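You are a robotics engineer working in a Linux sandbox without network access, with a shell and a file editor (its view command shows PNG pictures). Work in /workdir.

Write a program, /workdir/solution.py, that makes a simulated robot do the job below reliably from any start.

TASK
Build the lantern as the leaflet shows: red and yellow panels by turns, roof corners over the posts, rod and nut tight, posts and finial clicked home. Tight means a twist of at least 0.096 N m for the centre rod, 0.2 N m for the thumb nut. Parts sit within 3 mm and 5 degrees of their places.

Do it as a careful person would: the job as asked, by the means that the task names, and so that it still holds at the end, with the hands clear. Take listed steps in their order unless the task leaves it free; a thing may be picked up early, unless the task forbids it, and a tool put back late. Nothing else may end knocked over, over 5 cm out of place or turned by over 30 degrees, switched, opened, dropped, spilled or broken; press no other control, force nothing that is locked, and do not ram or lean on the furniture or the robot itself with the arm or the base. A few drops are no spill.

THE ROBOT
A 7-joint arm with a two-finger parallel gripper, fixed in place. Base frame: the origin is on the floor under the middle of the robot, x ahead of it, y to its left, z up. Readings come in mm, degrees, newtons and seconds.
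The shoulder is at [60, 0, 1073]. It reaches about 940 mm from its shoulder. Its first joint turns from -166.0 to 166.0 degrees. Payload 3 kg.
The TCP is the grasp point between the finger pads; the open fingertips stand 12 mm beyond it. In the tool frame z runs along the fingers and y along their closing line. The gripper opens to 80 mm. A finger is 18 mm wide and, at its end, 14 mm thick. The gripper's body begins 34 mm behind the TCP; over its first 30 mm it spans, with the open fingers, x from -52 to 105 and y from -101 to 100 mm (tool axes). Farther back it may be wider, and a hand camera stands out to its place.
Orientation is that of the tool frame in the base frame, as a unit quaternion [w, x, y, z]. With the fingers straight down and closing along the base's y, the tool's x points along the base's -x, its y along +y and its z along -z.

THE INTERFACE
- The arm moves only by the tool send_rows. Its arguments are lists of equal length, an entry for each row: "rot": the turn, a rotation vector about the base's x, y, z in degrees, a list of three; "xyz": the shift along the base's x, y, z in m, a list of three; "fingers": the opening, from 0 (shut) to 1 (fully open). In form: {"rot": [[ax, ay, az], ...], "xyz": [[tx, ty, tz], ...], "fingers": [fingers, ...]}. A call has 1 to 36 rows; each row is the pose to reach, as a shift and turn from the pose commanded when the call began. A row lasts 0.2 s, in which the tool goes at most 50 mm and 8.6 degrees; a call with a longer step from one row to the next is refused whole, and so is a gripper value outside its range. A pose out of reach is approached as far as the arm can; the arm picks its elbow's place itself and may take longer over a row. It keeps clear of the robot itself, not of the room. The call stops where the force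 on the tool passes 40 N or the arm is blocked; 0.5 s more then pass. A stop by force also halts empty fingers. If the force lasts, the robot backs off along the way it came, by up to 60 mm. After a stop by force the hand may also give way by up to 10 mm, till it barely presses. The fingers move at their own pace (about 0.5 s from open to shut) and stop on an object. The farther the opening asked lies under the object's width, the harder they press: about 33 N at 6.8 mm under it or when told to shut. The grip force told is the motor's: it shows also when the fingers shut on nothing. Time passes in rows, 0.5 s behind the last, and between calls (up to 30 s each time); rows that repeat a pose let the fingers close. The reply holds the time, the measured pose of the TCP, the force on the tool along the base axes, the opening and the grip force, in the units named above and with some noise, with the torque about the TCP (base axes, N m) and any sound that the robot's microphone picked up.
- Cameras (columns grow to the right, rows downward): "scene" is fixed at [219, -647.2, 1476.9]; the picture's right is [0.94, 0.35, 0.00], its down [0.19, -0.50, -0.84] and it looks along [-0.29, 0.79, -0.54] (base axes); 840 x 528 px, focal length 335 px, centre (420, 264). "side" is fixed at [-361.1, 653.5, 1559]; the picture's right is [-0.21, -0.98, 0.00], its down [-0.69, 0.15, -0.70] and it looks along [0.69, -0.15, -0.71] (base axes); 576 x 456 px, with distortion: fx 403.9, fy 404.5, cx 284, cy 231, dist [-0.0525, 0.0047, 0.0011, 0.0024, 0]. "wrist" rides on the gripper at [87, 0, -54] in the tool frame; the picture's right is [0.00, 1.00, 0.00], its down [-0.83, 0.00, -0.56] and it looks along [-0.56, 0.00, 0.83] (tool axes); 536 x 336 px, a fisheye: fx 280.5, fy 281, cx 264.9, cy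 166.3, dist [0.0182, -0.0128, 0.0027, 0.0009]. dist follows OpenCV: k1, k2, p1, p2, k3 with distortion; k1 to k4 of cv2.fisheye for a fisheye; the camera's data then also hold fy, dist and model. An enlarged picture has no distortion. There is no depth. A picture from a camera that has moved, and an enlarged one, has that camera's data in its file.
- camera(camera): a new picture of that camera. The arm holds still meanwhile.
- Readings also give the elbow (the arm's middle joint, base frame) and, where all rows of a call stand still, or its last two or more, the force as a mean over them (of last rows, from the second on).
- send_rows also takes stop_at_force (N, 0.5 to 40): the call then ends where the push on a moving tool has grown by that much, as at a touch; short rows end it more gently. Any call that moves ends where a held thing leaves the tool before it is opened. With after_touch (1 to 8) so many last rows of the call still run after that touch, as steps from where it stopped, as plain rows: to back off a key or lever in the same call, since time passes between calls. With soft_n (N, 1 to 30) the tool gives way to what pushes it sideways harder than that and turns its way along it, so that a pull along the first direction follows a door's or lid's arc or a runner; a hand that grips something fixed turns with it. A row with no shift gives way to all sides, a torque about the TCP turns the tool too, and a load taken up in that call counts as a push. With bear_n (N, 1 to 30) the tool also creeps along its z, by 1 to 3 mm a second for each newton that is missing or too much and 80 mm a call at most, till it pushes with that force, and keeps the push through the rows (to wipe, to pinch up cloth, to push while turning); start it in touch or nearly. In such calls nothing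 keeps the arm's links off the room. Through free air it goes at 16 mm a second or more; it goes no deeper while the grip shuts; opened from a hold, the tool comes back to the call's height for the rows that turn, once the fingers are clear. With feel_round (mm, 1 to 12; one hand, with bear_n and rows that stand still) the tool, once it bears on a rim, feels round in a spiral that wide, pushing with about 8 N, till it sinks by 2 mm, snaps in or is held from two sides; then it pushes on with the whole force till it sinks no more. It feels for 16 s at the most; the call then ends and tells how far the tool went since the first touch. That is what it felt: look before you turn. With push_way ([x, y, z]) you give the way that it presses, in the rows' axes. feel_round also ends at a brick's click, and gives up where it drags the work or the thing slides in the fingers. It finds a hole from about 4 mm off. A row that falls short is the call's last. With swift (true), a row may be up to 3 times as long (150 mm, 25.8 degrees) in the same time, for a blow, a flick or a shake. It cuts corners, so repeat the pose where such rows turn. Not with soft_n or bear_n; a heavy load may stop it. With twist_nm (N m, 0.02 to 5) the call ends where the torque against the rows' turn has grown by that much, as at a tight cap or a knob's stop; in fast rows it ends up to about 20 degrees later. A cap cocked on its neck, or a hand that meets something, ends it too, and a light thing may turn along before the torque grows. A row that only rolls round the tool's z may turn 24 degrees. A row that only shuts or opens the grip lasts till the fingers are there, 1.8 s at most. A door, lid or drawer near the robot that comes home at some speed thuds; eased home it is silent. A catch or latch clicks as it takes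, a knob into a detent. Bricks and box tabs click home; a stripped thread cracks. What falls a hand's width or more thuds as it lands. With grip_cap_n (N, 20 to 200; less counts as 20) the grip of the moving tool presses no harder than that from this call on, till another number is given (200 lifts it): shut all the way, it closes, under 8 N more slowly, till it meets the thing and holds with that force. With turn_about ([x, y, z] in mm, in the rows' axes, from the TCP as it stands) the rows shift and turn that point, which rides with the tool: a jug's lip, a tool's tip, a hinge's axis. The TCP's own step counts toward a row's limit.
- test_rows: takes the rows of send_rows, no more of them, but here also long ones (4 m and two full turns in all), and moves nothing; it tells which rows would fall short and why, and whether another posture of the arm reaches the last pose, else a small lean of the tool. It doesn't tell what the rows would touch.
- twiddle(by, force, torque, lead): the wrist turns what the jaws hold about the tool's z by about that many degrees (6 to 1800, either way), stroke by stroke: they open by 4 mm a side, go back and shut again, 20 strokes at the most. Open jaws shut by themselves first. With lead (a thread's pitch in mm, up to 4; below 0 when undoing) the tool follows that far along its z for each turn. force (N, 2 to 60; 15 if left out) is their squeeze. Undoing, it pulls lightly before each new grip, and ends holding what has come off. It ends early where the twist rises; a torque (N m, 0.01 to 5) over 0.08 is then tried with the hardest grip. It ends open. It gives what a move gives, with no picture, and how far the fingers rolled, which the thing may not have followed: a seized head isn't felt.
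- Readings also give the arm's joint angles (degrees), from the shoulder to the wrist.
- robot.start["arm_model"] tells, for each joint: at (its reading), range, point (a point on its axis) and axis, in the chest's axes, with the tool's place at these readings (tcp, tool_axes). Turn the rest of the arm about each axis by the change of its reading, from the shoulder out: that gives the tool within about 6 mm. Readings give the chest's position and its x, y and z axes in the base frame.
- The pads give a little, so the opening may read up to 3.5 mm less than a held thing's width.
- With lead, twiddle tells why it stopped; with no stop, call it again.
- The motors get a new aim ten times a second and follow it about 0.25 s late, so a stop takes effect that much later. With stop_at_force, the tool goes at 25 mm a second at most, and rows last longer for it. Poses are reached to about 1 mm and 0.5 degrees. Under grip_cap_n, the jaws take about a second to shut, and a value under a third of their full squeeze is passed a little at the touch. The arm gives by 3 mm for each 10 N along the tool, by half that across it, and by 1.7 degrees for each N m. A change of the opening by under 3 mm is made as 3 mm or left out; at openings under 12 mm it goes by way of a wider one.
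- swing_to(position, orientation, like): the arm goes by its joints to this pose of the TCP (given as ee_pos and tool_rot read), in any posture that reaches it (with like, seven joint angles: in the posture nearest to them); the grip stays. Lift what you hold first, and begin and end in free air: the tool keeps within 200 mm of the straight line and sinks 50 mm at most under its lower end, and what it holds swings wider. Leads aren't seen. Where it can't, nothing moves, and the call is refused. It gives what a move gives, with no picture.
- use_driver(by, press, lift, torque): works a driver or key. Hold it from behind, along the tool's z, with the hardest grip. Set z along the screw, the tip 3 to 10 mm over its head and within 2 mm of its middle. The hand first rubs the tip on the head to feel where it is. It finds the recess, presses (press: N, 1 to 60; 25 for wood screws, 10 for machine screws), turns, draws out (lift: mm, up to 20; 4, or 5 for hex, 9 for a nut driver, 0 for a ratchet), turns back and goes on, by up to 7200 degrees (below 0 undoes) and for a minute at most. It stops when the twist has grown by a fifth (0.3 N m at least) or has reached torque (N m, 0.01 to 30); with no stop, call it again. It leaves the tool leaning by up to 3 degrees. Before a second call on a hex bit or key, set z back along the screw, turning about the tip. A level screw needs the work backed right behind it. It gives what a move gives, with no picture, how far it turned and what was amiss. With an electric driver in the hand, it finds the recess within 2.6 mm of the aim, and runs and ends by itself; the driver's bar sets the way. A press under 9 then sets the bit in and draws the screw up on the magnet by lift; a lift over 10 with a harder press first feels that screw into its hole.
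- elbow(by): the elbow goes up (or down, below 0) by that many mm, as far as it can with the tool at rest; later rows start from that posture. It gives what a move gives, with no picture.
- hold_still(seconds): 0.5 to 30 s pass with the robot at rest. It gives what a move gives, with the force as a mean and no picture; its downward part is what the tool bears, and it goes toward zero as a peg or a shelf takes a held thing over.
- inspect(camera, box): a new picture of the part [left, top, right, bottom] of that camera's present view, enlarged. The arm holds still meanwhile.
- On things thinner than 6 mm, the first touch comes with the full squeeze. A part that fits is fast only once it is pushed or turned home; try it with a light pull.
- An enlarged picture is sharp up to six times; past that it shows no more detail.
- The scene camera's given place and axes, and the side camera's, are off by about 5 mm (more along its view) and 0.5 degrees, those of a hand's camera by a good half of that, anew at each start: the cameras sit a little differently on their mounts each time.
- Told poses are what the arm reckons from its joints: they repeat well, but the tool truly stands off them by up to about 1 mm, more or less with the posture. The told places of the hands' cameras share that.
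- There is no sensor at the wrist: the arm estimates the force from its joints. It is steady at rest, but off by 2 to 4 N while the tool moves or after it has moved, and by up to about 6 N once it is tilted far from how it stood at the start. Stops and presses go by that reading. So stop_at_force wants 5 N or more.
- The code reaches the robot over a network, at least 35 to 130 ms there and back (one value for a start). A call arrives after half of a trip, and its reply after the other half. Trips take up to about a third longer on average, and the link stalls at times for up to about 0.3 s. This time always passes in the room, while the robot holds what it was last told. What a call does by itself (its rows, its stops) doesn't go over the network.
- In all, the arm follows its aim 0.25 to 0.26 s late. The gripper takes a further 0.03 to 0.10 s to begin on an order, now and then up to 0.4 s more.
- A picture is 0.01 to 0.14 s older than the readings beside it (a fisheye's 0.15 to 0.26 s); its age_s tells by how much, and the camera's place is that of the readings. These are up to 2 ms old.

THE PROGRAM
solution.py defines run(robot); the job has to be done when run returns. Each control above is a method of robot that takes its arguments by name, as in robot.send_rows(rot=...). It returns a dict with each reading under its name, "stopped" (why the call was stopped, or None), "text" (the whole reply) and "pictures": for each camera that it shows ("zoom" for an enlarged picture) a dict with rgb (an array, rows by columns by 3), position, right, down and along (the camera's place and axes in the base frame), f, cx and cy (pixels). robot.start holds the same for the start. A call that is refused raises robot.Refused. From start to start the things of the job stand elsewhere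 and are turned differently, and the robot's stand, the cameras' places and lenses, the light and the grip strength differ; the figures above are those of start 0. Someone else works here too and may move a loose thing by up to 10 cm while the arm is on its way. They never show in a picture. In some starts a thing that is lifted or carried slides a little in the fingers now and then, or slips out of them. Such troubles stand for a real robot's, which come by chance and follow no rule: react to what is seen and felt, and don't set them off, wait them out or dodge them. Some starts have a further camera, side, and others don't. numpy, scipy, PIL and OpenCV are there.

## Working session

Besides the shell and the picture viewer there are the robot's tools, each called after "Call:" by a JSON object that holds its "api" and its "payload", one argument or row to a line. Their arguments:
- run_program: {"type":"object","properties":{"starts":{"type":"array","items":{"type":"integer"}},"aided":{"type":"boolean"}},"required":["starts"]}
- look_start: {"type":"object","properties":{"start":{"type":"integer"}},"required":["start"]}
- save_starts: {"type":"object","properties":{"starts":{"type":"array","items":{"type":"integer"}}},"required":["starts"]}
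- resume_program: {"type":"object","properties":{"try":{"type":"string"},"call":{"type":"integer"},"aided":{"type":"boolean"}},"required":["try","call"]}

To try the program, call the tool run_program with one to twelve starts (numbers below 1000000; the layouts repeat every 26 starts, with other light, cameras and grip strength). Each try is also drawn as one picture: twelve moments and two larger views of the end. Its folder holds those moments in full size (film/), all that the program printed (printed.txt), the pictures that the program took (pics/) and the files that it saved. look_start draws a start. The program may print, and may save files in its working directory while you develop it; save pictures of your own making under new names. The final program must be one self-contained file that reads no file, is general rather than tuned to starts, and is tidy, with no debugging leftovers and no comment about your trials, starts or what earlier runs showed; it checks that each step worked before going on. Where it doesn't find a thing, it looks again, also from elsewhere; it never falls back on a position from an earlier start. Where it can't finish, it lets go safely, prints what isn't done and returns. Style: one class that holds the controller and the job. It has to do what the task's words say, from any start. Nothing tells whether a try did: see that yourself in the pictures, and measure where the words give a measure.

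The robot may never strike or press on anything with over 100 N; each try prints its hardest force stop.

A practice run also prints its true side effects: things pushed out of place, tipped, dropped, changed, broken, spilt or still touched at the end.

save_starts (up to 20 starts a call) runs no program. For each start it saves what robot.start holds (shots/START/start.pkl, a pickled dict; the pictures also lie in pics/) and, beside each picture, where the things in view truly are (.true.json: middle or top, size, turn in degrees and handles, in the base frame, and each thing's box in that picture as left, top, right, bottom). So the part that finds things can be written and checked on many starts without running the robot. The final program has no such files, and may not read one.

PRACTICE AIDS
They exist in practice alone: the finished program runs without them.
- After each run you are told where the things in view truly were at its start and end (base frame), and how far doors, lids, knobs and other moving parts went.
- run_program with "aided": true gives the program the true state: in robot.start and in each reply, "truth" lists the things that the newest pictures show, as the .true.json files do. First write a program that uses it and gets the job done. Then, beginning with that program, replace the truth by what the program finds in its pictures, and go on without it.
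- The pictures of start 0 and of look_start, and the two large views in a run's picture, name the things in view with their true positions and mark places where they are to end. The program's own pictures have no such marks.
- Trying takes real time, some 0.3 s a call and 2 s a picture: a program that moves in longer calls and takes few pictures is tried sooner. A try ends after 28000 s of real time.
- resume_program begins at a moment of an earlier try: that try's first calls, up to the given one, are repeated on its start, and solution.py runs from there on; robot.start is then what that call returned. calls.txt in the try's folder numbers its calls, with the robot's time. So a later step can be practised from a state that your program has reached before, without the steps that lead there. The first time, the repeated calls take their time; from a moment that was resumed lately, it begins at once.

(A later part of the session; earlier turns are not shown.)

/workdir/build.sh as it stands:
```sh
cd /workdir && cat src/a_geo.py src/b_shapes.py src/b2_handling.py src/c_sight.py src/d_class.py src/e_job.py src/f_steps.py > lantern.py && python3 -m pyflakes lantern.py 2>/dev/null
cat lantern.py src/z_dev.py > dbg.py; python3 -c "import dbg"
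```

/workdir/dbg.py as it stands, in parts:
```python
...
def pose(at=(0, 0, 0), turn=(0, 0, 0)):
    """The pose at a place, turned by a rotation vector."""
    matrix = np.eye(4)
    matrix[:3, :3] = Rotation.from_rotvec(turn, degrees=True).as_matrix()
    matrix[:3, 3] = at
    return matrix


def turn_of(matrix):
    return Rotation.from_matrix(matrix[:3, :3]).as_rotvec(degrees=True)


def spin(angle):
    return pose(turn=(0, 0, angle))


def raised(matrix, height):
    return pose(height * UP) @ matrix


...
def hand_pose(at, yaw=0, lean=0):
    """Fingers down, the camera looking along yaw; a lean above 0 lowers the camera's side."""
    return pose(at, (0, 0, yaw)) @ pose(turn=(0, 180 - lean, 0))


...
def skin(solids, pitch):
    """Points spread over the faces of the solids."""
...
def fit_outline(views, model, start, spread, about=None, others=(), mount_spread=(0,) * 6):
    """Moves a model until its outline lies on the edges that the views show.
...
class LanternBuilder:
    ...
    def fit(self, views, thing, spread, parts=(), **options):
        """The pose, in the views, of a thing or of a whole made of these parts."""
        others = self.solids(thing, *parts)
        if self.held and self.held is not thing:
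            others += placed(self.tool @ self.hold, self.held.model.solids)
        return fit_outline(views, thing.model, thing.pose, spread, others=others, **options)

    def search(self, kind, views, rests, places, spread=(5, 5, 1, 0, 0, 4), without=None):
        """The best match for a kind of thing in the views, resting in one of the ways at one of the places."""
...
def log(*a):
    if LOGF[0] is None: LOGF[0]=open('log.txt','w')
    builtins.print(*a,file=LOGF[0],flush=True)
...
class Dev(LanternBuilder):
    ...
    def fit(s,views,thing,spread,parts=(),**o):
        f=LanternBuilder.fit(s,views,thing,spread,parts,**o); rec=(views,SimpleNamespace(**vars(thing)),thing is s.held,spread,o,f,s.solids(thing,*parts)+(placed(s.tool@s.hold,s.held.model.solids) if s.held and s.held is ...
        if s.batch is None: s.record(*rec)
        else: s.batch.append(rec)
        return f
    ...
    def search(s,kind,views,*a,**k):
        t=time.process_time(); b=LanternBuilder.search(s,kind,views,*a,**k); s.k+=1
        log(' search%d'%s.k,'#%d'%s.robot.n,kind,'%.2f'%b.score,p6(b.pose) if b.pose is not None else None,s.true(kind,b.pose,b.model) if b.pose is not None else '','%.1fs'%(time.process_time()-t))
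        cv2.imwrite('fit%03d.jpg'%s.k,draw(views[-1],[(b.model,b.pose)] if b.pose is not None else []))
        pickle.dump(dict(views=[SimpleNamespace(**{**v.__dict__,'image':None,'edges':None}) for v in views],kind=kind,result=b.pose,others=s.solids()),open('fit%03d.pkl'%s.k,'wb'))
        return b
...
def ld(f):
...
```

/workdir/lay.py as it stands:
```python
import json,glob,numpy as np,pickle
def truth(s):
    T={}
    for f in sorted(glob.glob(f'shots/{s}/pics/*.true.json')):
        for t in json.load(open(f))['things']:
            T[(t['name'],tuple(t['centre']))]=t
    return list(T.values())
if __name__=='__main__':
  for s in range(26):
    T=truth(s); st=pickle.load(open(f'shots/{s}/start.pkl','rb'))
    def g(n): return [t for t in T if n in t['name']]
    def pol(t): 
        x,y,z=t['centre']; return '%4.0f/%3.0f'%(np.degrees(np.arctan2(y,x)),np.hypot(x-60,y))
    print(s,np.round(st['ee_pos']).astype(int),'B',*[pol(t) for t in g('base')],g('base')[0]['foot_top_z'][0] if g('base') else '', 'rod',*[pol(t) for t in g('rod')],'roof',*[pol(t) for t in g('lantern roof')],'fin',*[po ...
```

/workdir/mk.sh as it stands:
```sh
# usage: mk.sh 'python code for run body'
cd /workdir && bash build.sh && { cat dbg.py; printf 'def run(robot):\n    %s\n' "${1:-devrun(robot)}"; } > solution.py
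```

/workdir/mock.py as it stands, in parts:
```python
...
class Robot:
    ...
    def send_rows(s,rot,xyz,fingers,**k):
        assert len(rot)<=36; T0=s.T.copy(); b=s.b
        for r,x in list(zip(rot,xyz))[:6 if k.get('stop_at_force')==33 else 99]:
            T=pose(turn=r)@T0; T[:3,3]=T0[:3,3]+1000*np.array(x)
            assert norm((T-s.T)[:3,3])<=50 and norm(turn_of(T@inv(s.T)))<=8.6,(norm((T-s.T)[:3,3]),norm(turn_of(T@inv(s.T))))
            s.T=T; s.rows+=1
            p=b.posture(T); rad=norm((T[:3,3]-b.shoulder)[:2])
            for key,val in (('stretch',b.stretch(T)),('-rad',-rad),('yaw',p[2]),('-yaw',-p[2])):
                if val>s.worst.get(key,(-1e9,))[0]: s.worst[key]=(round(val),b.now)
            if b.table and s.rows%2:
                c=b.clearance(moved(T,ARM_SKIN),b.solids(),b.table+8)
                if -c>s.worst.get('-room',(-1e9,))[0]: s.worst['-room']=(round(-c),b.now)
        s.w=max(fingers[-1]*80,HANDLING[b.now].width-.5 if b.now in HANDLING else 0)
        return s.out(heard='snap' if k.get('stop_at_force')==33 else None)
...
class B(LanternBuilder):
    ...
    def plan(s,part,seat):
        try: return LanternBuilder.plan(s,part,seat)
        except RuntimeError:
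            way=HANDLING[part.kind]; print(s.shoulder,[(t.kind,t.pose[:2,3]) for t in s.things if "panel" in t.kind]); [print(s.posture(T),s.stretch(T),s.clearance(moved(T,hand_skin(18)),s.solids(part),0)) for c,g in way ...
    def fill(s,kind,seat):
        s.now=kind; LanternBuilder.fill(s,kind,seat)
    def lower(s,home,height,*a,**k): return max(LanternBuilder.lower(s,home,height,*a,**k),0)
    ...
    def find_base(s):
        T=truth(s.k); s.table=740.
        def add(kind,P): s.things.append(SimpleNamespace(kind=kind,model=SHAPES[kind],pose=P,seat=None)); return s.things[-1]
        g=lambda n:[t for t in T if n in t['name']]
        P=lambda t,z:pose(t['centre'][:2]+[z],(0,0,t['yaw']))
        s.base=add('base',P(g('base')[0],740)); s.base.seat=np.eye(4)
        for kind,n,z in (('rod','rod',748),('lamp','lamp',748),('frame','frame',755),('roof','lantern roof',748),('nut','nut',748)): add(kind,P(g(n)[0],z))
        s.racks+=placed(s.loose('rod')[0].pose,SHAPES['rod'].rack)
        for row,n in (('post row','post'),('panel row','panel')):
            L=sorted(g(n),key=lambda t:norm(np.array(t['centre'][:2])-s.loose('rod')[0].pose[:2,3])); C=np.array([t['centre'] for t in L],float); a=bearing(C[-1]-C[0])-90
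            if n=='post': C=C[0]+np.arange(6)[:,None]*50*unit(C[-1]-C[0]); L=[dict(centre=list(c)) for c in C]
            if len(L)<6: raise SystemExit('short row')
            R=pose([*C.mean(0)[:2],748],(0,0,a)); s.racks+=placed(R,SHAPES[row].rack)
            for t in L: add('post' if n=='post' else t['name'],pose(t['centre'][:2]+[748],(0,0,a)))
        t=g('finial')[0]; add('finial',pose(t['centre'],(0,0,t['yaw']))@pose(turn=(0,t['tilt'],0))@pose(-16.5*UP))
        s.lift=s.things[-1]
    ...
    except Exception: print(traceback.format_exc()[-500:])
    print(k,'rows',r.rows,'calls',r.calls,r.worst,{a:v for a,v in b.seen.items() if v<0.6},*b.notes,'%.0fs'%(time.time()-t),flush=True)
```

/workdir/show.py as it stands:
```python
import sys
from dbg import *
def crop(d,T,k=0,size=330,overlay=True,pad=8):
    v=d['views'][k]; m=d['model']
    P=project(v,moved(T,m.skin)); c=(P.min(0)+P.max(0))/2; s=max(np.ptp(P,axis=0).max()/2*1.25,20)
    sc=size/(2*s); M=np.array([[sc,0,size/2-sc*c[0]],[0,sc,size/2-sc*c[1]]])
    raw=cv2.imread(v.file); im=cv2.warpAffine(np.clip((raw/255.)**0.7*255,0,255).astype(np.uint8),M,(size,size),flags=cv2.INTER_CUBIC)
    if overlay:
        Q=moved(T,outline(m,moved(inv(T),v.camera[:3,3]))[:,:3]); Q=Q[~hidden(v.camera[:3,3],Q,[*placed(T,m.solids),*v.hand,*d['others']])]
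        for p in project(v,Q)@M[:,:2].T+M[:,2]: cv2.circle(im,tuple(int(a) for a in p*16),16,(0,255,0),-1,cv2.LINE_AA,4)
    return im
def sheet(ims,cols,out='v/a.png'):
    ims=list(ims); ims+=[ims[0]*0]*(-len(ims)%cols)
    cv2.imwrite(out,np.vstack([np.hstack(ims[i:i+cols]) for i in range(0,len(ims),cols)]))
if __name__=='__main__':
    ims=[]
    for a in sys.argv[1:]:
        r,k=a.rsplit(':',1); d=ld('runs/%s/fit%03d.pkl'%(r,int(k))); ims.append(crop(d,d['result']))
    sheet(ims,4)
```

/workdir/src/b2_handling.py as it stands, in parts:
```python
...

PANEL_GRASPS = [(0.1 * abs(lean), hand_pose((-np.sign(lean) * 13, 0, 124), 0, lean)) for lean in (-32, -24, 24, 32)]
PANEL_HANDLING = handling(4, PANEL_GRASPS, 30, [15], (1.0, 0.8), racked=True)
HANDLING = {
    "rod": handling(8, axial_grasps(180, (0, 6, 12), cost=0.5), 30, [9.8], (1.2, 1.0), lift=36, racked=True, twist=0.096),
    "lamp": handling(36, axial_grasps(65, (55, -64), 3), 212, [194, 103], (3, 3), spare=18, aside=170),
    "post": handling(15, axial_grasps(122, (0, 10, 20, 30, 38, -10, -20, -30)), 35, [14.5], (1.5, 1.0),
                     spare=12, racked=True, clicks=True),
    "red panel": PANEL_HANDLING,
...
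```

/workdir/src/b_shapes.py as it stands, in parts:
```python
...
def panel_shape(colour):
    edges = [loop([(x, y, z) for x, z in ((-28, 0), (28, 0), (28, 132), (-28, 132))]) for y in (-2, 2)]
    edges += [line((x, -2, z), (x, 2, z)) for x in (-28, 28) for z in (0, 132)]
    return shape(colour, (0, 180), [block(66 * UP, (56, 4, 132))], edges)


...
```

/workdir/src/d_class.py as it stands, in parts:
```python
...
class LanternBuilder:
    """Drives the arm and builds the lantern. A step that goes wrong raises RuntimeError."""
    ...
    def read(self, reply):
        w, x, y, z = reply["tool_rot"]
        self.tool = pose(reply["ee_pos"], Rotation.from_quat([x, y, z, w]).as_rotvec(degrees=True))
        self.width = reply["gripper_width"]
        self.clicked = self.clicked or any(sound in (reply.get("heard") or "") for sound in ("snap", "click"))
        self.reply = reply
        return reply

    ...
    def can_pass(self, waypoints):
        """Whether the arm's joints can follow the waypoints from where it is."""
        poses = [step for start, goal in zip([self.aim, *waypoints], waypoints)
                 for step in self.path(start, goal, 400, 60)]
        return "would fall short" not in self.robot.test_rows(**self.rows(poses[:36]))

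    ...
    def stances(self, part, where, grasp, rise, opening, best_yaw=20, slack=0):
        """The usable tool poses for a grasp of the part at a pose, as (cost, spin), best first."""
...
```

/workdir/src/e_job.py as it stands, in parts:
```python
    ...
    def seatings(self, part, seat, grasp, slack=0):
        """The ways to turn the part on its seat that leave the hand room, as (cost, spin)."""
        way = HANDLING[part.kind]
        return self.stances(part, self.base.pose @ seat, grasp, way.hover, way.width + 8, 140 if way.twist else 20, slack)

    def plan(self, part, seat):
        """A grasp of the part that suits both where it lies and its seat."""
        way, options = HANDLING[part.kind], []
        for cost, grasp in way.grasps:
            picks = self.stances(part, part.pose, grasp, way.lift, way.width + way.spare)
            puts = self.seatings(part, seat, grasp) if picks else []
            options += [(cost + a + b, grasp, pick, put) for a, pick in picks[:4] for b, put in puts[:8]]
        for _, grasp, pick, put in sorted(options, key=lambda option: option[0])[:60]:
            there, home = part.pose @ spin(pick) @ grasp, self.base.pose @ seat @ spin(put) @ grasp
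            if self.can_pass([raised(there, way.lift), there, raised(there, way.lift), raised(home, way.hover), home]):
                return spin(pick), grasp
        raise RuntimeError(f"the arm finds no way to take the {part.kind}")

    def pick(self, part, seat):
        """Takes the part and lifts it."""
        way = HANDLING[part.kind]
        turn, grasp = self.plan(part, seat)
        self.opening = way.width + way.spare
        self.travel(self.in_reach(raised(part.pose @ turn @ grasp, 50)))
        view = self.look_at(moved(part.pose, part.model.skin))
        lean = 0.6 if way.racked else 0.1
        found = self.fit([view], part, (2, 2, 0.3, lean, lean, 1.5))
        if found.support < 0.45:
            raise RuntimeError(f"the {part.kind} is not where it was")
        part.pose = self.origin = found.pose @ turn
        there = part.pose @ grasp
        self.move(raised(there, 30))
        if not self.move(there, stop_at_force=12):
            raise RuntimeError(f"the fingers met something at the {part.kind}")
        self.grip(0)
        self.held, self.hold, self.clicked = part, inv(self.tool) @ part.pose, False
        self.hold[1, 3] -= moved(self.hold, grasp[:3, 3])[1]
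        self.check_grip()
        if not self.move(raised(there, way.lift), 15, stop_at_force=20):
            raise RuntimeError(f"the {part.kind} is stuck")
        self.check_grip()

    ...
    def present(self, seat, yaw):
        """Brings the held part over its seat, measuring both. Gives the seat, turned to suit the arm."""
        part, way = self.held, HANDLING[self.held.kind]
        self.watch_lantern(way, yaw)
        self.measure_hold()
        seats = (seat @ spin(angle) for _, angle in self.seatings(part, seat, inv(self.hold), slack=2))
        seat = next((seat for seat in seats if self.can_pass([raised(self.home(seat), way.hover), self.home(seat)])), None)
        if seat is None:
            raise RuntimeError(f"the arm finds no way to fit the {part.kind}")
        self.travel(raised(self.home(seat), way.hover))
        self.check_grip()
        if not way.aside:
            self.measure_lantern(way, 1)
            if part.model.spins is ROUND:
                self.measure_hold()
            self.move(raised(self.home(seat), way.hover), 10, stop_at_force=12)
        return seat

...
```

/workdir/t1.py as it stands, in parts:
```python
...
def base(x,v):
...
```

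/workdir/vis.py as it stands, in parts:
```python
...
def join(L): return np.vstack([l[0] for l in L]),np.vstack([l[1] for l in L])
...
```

```bash
cd /workdir && python3 - <<'E'
s=open('src/b2_handling.py').read()
a=s.index('PANEL_GRASPS ='); b=s.index('PANEL_HANDLING =')
s=s[:a]+'''PANEL_GRASPS = [(0.1 * abs(lean) + 2 * (height - 124), hand_pose((-np.sign(lean) * 13, 0, height), 0, lean))
                for lean in (-32, -24, 24, 32) for height in (124, 128)]
'''+s[b:]
open('src/b2_handling.py','w').write(s)
s=open('src/e_job.py').read()
a=s.index('    def plan(self'); b=s.index('    def pick(self')
s=s[:a]+'''    def plan(self, part, seat):
        """A grasp of the part, and its spin, that suit both where it lies and its seat."""
        way = HANDLING[part.kind]
        for slack in (0, 2):
            options = []
            for cost, grasp in way.grasps:
                picks = self.stances(part, part.pose, grasp, way.lift, way.width + way.spare, slack=slack)
                puts = self.seatings(part, seat, grasp, slack) if picks else []
                options += [(cost + a + b, grasp, pick, put) for a, pick in picks[:4] for b, put in puts[:8]]
            for _, grasp, pick, put in sorted(options, key=lambda option: option[0])[:50]:
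                there, home = part.pose @ spin(pick) @ grasp, self.base.pose @ seat @ spin(put) @ grasp
                if self.can_pass([raised(there, way.lift), there, raised(there, way.lift), raised(home, way.hover), home]):
                    return spin(pick), grasp
        raise RuntimeError(f"the arm finds no way to take the {part.kind}")

'''+s[b:]
s=s.replace("inv(self.hold), slack=2))","inv(self.hold), slack=3))")
open('src/e_job.py','w').write(s)
s=open('mock.py').read()
s=s.replace("            if len(L)<6: raise SystemExit('short row')\n","            if len(L)<6: raise SystemExit('short row %d'%len(L))\n")
s=s.replace("    def fill(s,kind,seat):\n","""    def stances(s,*a,**k):
        if k.get('slack')==2: s.notes.append('SLACK '+s.now)
        return LanternBuilder.stances(s,*a,**k)
    def fill(s,kind,seat):
""")
s=s.replace("*b.notes,","*[n for n in dict.fromkeys(b.notes) if 'SLACK' in n],").replace("'rows',r.rows,'calls',r.calls,","")
open('mock.py','w').write(s)
E
bash build.sh; export OMP_NUM_THREADS=1; (python3 mock.py $(seq 0 12) > v/o1 2>&1 &); python3 mock.py $(seq 13 25) | cut -c1-300; sleep 25; cut -c1-300 v/o1
```

```text
13 {'stretch': (715, 'post'), '-rad': (-426, 'rod'), 'yaw': (134, 'nut'), '-yaw': (100, 'rod'), '-room': (0, 'post')} {} 16s
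14 {'stretch': (714, 'yellow panel'), '-rad': (-336, 'rod'), 'yaw': (134, 'rod'), '-yaw': (100, 'rod'), '-room': (0, 'post')} {} 17s
15 {'stretch': (714, 'red panel'), '-rad': (-457, 'rod'), 'yaw': (142, 'rod'), '-yaw': (100, 'rod'), '-room': (0, 'post')} {} 17s
16 {'stretch': (715, 'post'), '-rad': (-523, 'rod'), 'yaw': (143, 'nut'), '-yaw': (100, 'rod'), '-room': (-1, 'post')} {} 16s
17 {'stretch': (715, 'rod'), '-rad': (-435, 'rod'), 'yaw': (140, 'rod'), '-yaw': (100, 'rod'), '-room': (-1, 'post')} {} 16s
18 {'stretch': (714, 'yellow panel'), '-rad': (-415, 'rod'), 'yaw': (146, 'nut'), '-yaw': (100, 'rod'), '-room': (0, 'post')} {} 16s
19 {'stretch': (715, 'post'), '-rad': (-459, 'rod'), 'yaw': (181, 'finial'), '-yaw': (100, 'nut'), '-room': (-1, 'post')} {} 16s
20 {'stretch': (714, 'post'), '-rad': (-340, 'rod'), 'yaw': (135, 'nut'), '-yaw': (100, 'rod'), '-room': (-1, 'post')} {} 15s
21 {'stretch': (714, 'red panel'), '-rad': (-320, 'rod'), 'yaw': (140, 'nut'), '-yaw': (100, 'rod'), '-room': (0, 'post')} {} 17s
22 {'stretch': (715, 'red panel'), '-rad': (-393, 'rod'), 'yaw': (138, 'nut'), '-yaw': (100, 'rod'), '-room': (0, 'post')} {} 16s
23 {'stretch': (714, 'red panel'), '-rad': (-497, 'roof'), 'yaw': (145, 'finial'), '-yaw': (100, 'nut'), '-room': (-1, 'post')} {} 16s
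24 {'stretch': (715, 'yellow panel'), '-rad': (-392, 'rod'), 'yaw': (136, 'nut'), '-yaw': (100, 'nut'), '-room': (-1, 'post')} {} 16s
25 {'stretch': (715, 'red panel'), '-rad': (-327, 'rod'), 'yaw': (142, 'rod'), '-yaw': (100, 'rod'), '-room': (-1, 'post')} {} 15s
0 {'stretch': (715, 'post'), '-rad': (-366, 'rod'), 'yaw': (138, 'rod'), '-yaw': (100, 'rod'), '-room': (0, 'post')} {'post': 0.5} 15s
1 {'stretch': (713, 'roof'), '-rad': (-466, 'rod'), 'yaw': (158, 'finial'), '-yaw': (100, 'rod'), '-room': (0, 'post')} {} 16s
2 {'stretch': (715, 'red panel'), '-rad': (-471, 'rod'), 'yaw': (138, 'nut'), '-yaw': (100, 'rod'), '-room': (0, 'post')} {} 16s
3 {'stretch': (714, 'yellow panel'), '-rad': (-448, 'frame'), 'yaw': (136, 'rod'), '-yaw': (100, 'nut'), '-room': (-1, 'post')} {} 17s
4 {'stretch': (715, 'red panel'), '-rad': (-462, 'rod'), 'yaw': (147, 'rod'), '-yaw': (100, 'nut'), '-room': (0, 'post')} {} 16s
5 {'stretch': (713, 'post'), '-rad': (-446, 'rod'), 'yaw': (138, 'nut'), '-yaw': (100, 'nut'), '-room': (-1, 'post')} {} 16s
6 {'stretch': (716, 'red panel'), '-rad': (-522, 'rod'), 'yaw': (184, 'finial'), '-yaw': (100, 'nut'), '-room': (-1, 'post')} {} 14s
7 {'stretch': (714, 'red panel'), '-rad': (-405, 'rod'), 'yaw': (145, 'nut'), '-yaw': (100, 'rod'), '-room': (-1, 'post')} {} 16s
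8 {'stretch': (714, 'post'), '-rad': (-507, 'rod'), 'yaw': (146, 'nut'), '-yaw': (100, 'rod'), '-room': (-1, 'post')} {} 17s
9 {'stretch': (714, 'roof'), '-rad': (-532, 'rod'), 'yaw': (140, 'rod'), '-yaw': (100, 'rod'), '-room': (0, 'post')} {} 16s
10 {'stretch': (715, 'yellow panel'), '-rad': (-438, 'nut'), 'yaw': (142, 'nut'), '-yaw': (100, 'rod'), '-room': (0, 'post')} {} 17s
11 {'stretch': (713, 'post'), '-rad': (-384, 'rod'), 'yaw': (137, 'nut'), '-yaw': (100, 'nut'), '-room': (0, 'post')} {} 16s
12 {'stretch': (714, 'post'), '-rad': (-475, 'rod'), 'yaw': (133, 'rod'), '-yaw': (100, 'nut'), '-room': (-1, 'post')} {} 15s
```

```bash
cd /workdir && sed -i "s/s.worst\['-room'\]=(round(-c),b.now)/s.worst['-room']=(round(-c),b.now,[f.name for f in traceback.extract_stack()][3:-1],p.round())/" mock.py && OMP_NUM_THREADS=1 python3 mock.py 11 | cut -c100-400
```

```text
oom': (0, 'post', ['fill', 'install', 'push_home', 'lower', 'lower', 'move', 'send'], array([  3., -10.,  16.]))} {} 15s
```

```bash
cd /workdir && cat > t5.py <<'E'
import sys,re,glob
from dbg import *
print=builtins.print
for kind in sys.argv[2:]:
  for run in sorted(glob.glob('runs/%s*'%sys.argv[1])):
    L=[l for l in open(run+'/log.txt') if ' %s held'%kind in l]; seen=set(); out=[]
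    for l in L:
        k,n=re.search(r'fit(\d+) #(\d+)',l).groups()
        if n in seen: continue
        seen.add(n); d=ld(run+'/fit%03d.pkl'%int(k)); A=d['o']['about']; T=[]
        for turn in [(0,a,0) for a in (0,-5,5,-10,10,-16,16)]+[(0,0,a) for a in (-9,9,-18,18) if kind=='roof']:
            f=fit_outline(d['views'],d['model'],A@pose(turn=turn)@inv(A)@d['pose'],(1.5,.4,3,.3,2,4 if kind=='roof' else .3),others=d['others'],about=A); e=inv(A)@f.pose@inv(d['pose'])@A; foot=(inv(A)@f.pose-inv(A)@d['pose'])[:3,3]
            T.append((f.support-.006*norm(turn_of(e))-.006*norm(e[:3,3]),f.support,foot[0],foot[2],turn_of(e)[1]))
        T.sort(reverse=True); b=T[0]; alt=[t for t in T if abs(t[4]-b[4])>1.5]
        out.append('%.2f %.1f %.1f %.1f (%s)'%(*b[1:],'%.2f %.0f'%(alt[0][1],alt[0][4]) if alt else ''))
    print(kind[:4],run[14:],' | '.join(out))
E
export OMP_NUM_THREADS=1; (python3 t5.py 037 rod lamp frame roof nut finial "red panel" > v/o1 2>&1 &);  python3 t5.py 037 post; sleep 15; cat v/o1
```

```text
post 1 0.92 0.0 -0.4 -0.2 (0.52 -7) | 0.90 -0.0 0.2 -0.0 (0.42 5) | 0.90 0.0 -0.2 -0.4 (0.46 6) | 0.92 0.0 -0.3 -0.4 (0.58 -18) | 0.92 -0.1 -0.4 -0.4 (0.45 7) | 0.90 -0.1 -0.2 0.0 (0.71 -3) | 0.86 18.5 -3.7 8.3 (0.69 3) | 0.89 29.0 -9.5 13.6 (0.68 9)
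post 11 0.92 -0.0 -0.4 -0.1 (0.53 7) | 0.93 0.2 -0.5 -0.3 (0.52 7) | 0.93 0.2 -0.6 -0.3 (0.54 7) | 0.93 0.2 -0.8 -0.3 (0.57 7) | 0.91 0.1 -0.4 -0.2 (0.56 -6) | 0.90 0.5 -0.5 0.0 (0.64 -7)
post 20 0.89 -0.6 -0.4 -0.3 (0.51 6) | 0.92 -0.1 -0.7 -0.4 (0.51 7) | 0.91 -0.2 -0.6 -0.2 (0.56 -6) | 0.92 -0.4 -0.1 -0.0 (0.74 2) | 0.89 -0.0 -0.1 0.2 (0.73 3) | 0.90 0.3 -0.2 0.7 (0.66 -5)
post 3 0.91 -0.0 0.4 0.0 (0.54 5) | 0.91 -0.0 0.2 -0.3 (0.56 5) | 0.91 -0.3 0.1 -0.2 (0.54 5) | 0.92 0.0 0.5 -0.1 (0.53 5) | 0.91 -0.1 0.2 0.0 (0.57 -8) | 0.85 0.1 -0.1 0.1 (0.66 -7)
rod 1 0.87 -0.8 0.5 0.1 (0.71 -2)
rod 11 0.88 0.5 -0.0 0.1 (0.56 -5)
rod 20 0.91 0.2 1.0 0.3 (0.70 -4)
rod 3 0.85 -0.1 0.5 0.2 (0.64 -5)
lamp 1 0.89 0.2 -0.3 0.2 (0.55 4)
lamp 11 0.99 -0.7 1.7 0.4 (0.67 3)
lamp 20 0.97 1.5 0.9 0.3 (0.64 3)
lamp 3 0.95 0.2 -0.8 0.8 (0.53 -2)
fram 1 
fram 11 0.83 -0.3 -0.3 -0.0 (0.59 2)
fram 20 0.86 -0.1 0.3 -0.3 (0.56 2)
fram 3 0.85 0.3 0.2 -0.1 (0.35 5)
roof 1 
roof 11 0.93 0.9 -0.1 0.2 (0.43 2)
roof 20 
roof 3 0.94 0.3 0.2 0.2 (0.48 2)
nut 1 
nut 11 0.74 -0.1 -0.4 -0.9 (0.44 3)
nut 20 
nut 3 0.56 0.7 -0.3 0.8 (0.53 -1)
fini 1 
fini 11 0.64 0.0 0.1 0.9 (0.63 3)
fini 20 
fini 3 0.77 -0.1 0.8 -0.7 (0.75 -2) | 0.46 -1.9 -4.3 -3.7 (0.37 -1) | 0.41 -1.7 -4.4 -3.2 (0.41 3)
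red  1 
red  11 0.98 -1.0 0.3 -0.9 (0.79 6) | 0.95 -0.5 0.1 -0.1 (0.81 4) | 0.99 -1.2 0.5 -0.7 (0.79 6)
red  20 0.94 -0.7 -0.1 -0.6 (0.68 4) | 0.94 -1.2 -0.9 -0.6 (0.86 4) | 0.92 -0.8 -0.8 -0.4 (0.85 4)
red  3 0.91 0.6 0.0 0.3 (0.93 -11) | 0.93 0.1 0.6 0.5 (0.80 -16) | 0.93 0.2 0.2 0.1 (0.94 -10) | 0.89 0.2 0.2 0.1 (0.80 -16)
```

```bash
cd /workdir && sed -i 's/edges += \[line((x, -2, z), (x, 2, z)) for/edges += [line((x, -1.6, z), (x, 1.6, z), 0.5) for/' src/b_shapes.py && bash build.sh && export OMP_NUM_THREADS=1 && python3 t5.py 037 "red panel" "yellow panel"; cat t4.py
```

```text
red  1 
red  11 0.98 -0.7 -0.1 -0.3 (0.79 6) | 0.97 -0.5 0.0 -0.2 (0.69 -5) | 0.99 -1.1 0.5 -0.7 (0.79 6)
red  20 0.93 -0.6 -0.1 -0.6 (0.72 -6) | 0.94 -1.1 -0.7 -0.3 (0.65 -6) | 0.93 -0.8 -0.7 -0.3 (0.81 4)
red  3 0.91 0.6 0.0 0.3 (0.89 -11) | 0.94 0.2 0.3 0.3 (0.79 -16) | 0.92 0.3 0.3 0.2 (0.77 -16) | 0.92 0.5 -0.2 -0.0 (0.89 -15)
yell 1 
yell 11 1.00 -0.8 0.3 -0.3 (0.69 6) | 0.82 -3.5 2.2 -1.4 (0.81 1) | 0.82 -5.6 -1.0 -2.0 (0.78 -4) | 0.98 -2.0 0.3 -0.0 (0.83 -2)
yell 20 0.99 -1.1 -0.1 -0.1 (0.77 -6) | 0.95 -0.9 0.2 -0.5 (0.75 -7) | 0.99 -0.9 0.5 -0.2 (0.78 5)
yell 3 0.85 1.1 0.4 0.9 (0.76 -16) | 0.93 0.5 -0.3 0.2 (0.81 -1) | 0.82 0.2 0.0 0.2 (0.77 -10)
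import pickle,time,sys
exec(open('src/a_geo.py').read()+open('src/b_shapes.py').read()+open('src/c_sight.py').read())
from lay import truth
from mont import mont
np.set_printoptions(precision=1,suppress=True,linewidth=200)
def mk(e,mount=np.eye(4)):
    p=e['pic']; cam=np.eye(4); cam[:3,:3]=Rotation.from_matrix(np.stack([p['right'],p['down'],p['along']],1)).as_matrix()
    q=e['o']['tool_rot']; tool=np.eye(4); tool[:3,:3]=Rotation.from_quat([*q[1:],q[0]]).as_matrix(); tool[:3,3]=e['o']['ee_pos']
    m=tool@LENS; cam[:3,3]=m[:3,3]
    if e['kind']!='zoom': m=cam
    cam=m@mount@inv(m)@cam
    return SimpleNamespace(camera=cam,mount=m@mount,tool=tool,image=cv2.GaussianBlur(p['rgb'].astype(np.float32),(0,0),0.8),edges=edge_field(cv2.GaussianBlur(p['rgb'].astype(np.float32),(0,0),0.8)),rgb=p['rgb'],focal=np.array([p['f'],p.get('fy',p['f'])]),centre=np.array([p['cx'],p['cy']])-0.5,fisheye=p['dist'] if p.get('model')=='fisheye' else None,colours={},cast=np.zeros(2),hand=placed(tool,fingers(e['o']['gripper_width'])+PALM[:1]))
def draw(v,items,scale=1,others=()):
    im=cv2.resize(np.clip((v.rgb[:,:,::-1]/255.)**0.7*255,0,255).astype(np.uint8),None,fx=scale,fy=scale,interpolation=cv2.INTER_CUBIC)
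    for m,T in items:
        P=moved(T,outline(m,moved(inv(T),v.camera[:3,3]))[:,:3]); P=P[~hidden(v.camera[:3,3],P,[*placed(T,m.solids),*v.hand,*others])]
        for p in project(v,P):
            if np.all(np.abs(p)<5000): cv2.circle(im,tuple(int(a) for a in ((p+0.5)*scale-0.5)*16),9,(0,255,0),-1,cv2.LINE_AA,4)
    return im
if __name__=='__main__':
  g=np.stack(np.meshgrid(np.arange(-300,1000,4.),np.arange(-700,1000,4.),[0.]),-1).reshape(-1,3); r=np.hypot(g[:,0]-60,g[:,1]); G0=g[(r>350)&(r<950)]
  for s in map(int,sys.argv[1:]):
    L=pickle.load(open(f'runs/015_start{s}/log.pkl','rb')); T=truth(s); B=[t for t in T if 'base' in t['name']][0]; az=bearing(np.array(B['centre'])-[60,0,0])
    L=[e for e in L if abs(bearing(np.array(e['o']['ee_pos'])-[60,0,0])-az)<50]
    V=[mk(e) for e in L]; f=fit_outline(V,SHAPES['base'],pose(B['centre'][:2]+[740],(0,0,B['yaw'])),(0.3,0.3,0.3,0,0,1),mount_spread=(3,3,3,.5,.5,.5)); V=[mk(e,f.mount) for e in L]
    G=G0[colour_share(likeness(V,'warm'),G0[:,None]+40*heading(np.arange(0,360,45))+740*UP)>0.35]
    items=[]; print(s,len(V),len(G),f.support)
    for kind,name,rests,n in [('base','base',[pose((0,0,740),(0,0,a)) for a in range(0,60,10)],1),('leaflet','x',[pose((0,0,742),(0,0,a))@pose(turn=(0,-60,0)) for a in range(-20,80,8)],1),
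        ('frame','frame',[pose((0,0,754.5),(0,0,a)) for a in range(0,60,6)],1),('roof','lantern roof',[pose((0,0,748),(0,0,a)) for a in range(0,60,10)],1),
        ('rod','rod',[pose((0,0,748))],1),('lamp','lamp',[pose((0,0,748))],1),('post row','post',[pose((0,0,748),(0,0,a)) for a in az+np.arange(-40,41,2.5)],1),
        ('panel row','panel',[pose((0,0,748),(0,0,a)) for a in az+np.arange(-40,41,2.5)],1),
        ('nut','nut',[pose((0,0,748))],1),('finial','finial',[pose((0,0,748))]+[pose((0,0,757),(0,0,a))@pose(turn=(0,83,0)) for a in range(0,360,30)],1)]:
        t0=time.time(); m=SHAPES[kind]; others=[so for mm,TT in items for so in placed(TT,mm.solids)]
        maps=likeness(V,m.colour,[so for mm,TT in items if mm.colour in m.colour or m.colour in mm.colour if mm is not SHAPES['leaflet'] for so in placed(TT,mm.solids)])
        C=colour_places(maps,m,rests,G[distances(G+750*UP,others)>0],2*n+3); t1=time.time(); R=[]
        for c in C:
            f=fit_outline(V,m,c,(15,15,2,0,0,4) if kind=='leaflet' else (3,3,1,0,0,8) if kind=='finial' else (8,8,1,0,0,4) if kind in('roof','base') else (4,4,1,0,0,4),others=others+placed(c,m.rack)); mid=moved(f.pose,m.middle)
            d=max([norm((moved(f.pose,ROW)-t['centre'])[:,:2],axis=1).min() for t in T if name in t['name']]) if 'row' in kind else min([norm(mid[:2]-t['centre'][:2]) for t in T if name in t['name']]+[999])
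            a=colour_share(maps,moved(f.pose,m.inside)); b=colour_share(maps,moved(f.pose,m.around))
            R.append((f.support*(a-0.5*b),d,f,a,b,mid))
        R.sort(key=lambda r:-r[0]); K=[]
        for r in R:
            if all(norm(r[5]-k[5])>15 for k in K): K.append(r)
        items+=[(m,k[2].pose) for k in K[:n]]
        print('  %-12s %.1f %.1f'%(kind,t1-t0,time.time()-t1),*[('| ' if i==n else '')+'%.0f:%.2f(%.2f)'%(k[1],k[0],k[2].support) for i,k in enumerate(K[:n+1])])
    mont([draw(v,items,1.5) for v in V],'v/a.png',2,1)
```

```bash
cd /workdir && export OMP_NUM_THREADS=1; ls t*.py; grep -l "survey" t*.py; ./lg 037_start11 13 13 | cut -c1-120; python3 - <<'E'
from show import *
import re
ims=[]; seen=set()
for l in open('runs/037_start11/log.txt'):
    if 'yellow panel held' in l:
        k,n=re.search(r'fit(\d+) #(\d+)',l).groups()
        if n in seen: continue
        seen.add(n); d=ld('runs/037_start11/fit%03d.pkl'%int(k)); m=d['model']
        foot=SimpleNamespace(**{**vars(m),'skin':m.skin[m.skin[:,2]<25]})
        ims+=[crop(d,d['pose']),crop({**d,'model':foot},d['pose'])]
sheet(ims,4)
E
```

```text
t1.py
t2.py
t3.py
t4.py
t5.py
t6.py
t7.py
t8.py
t9.py
--- step 13 yellow panel at [0 67.5 16.0 | 0 0 180.0]
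 plan yellow panel pick [ 14. -20. 35.] 653 put [ -8. -23. -19.] 492 tests 1 0s
 fit85 #363 yellow panel q=0.87 seen 0.49 d [-2.1 0.5 0 | 0.2 -0.1 0.2] true-fit [2. 2.9 0.5] tilt 0/0.2 yaw -133
 picked #367 w 4.0 g 34
 fit86 #370 yellow panel held q=0.87 seen 0.56 d [0 0.1 0.1 | -0.1 0 0] true-fit [ 1.6 1.6 -1.9] tilt 39/39.0 yaw -139
 fit87 #370 yellow panel held q=0.94 seen 0.56 d [-0.7 0.1 1.3 | -0.1 -1.4 0.1] true-fit [0.4 0.6 0.1] tilt 39/37.6 yaw 
 fit88 #371 lantern q=0.86 seen 0.55 d [1.0 -0.9 0.1 | 0 0 0] true-fit [-1. 0.5 -0. ] tilt 0/0.0 yaw 148
 #372 send_rows {}: stops so far: 1, the hardest at 49 N / stopped in row 16: the force on the tool passed its limit at 
!! Trying again, as the arm did not get through.
 fit89 #375 yellow panel held q=0.73 seen 0.57 d [0 0 -0.1 | 0 0 0] true-fit [3.5 3.7 1.3] tilt 38/38.5 yaw -139
 fit90 #375 yellow panel held q=0.94 seen 0.57 d [-1.5 0 -2.2 | 0 -2.0 0] true-fit [0.6 1.2 0.4] tilt 38/36.5 yaw -139
 fit91 #376 lantern q=0.94 seen 0.55 d [-0.3 0 -0.1 | 0 0 0] true-fit [-0.7 0.6 0.1] tilt 0/0.0 yaw 148
 fit92 #378 lantern q=0.92 seen 0.16 d [-0.9 0.8 0 | 0 0 0] true-fit [ 0.2 -0.3 0.1] tilt 0/0.0 yaw 148
 entered #384 gate 14.5 at [0. 0.] calls 6 11.5>10.2
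 lows 4.0>2.7 -3.5>-0.1 -0.1>-0.1
 fit93 #390 yellow panel q=0.94 seen 0.16 d [0.1 -0.1 0 | 0.1 0 -0.3] true-fit [-0.4 0.2 0.1] tilt 0/0.1 yaw -152
```

View /workdir/v/a.png

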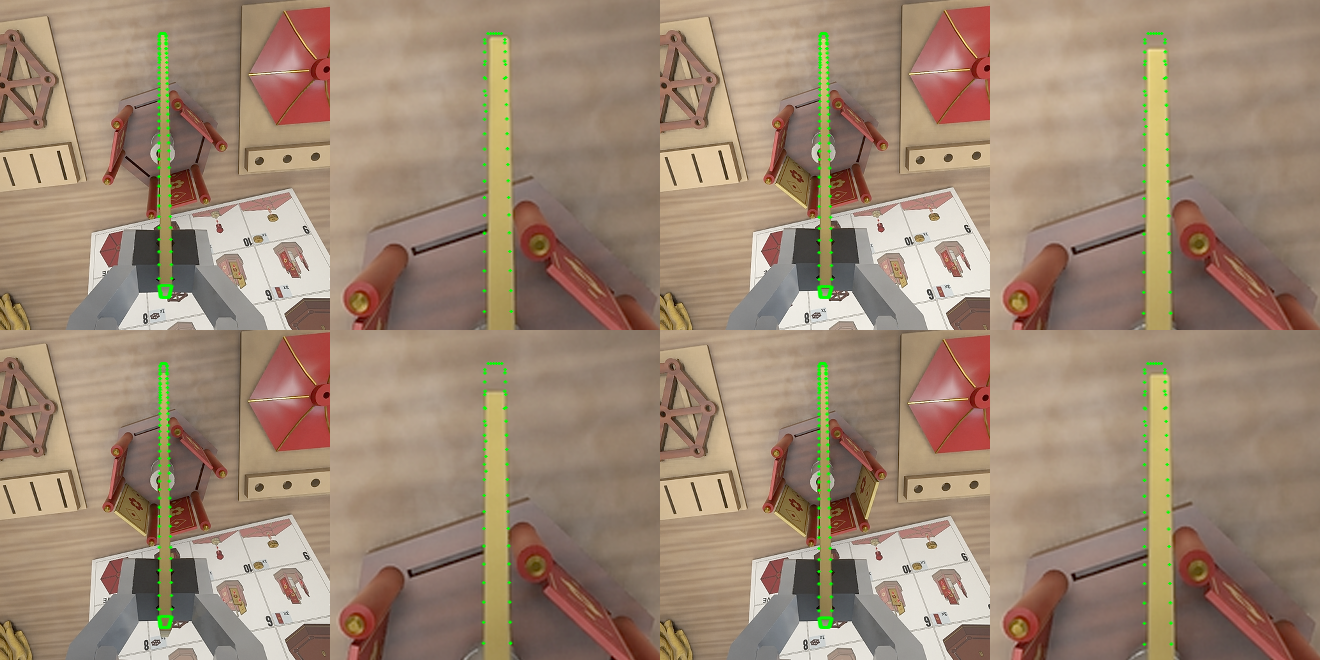

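```bash
cd /workdir && bash mk.sh && tail -2 solution.py
```

```text
def run(robot):
    devrun(robot)
```

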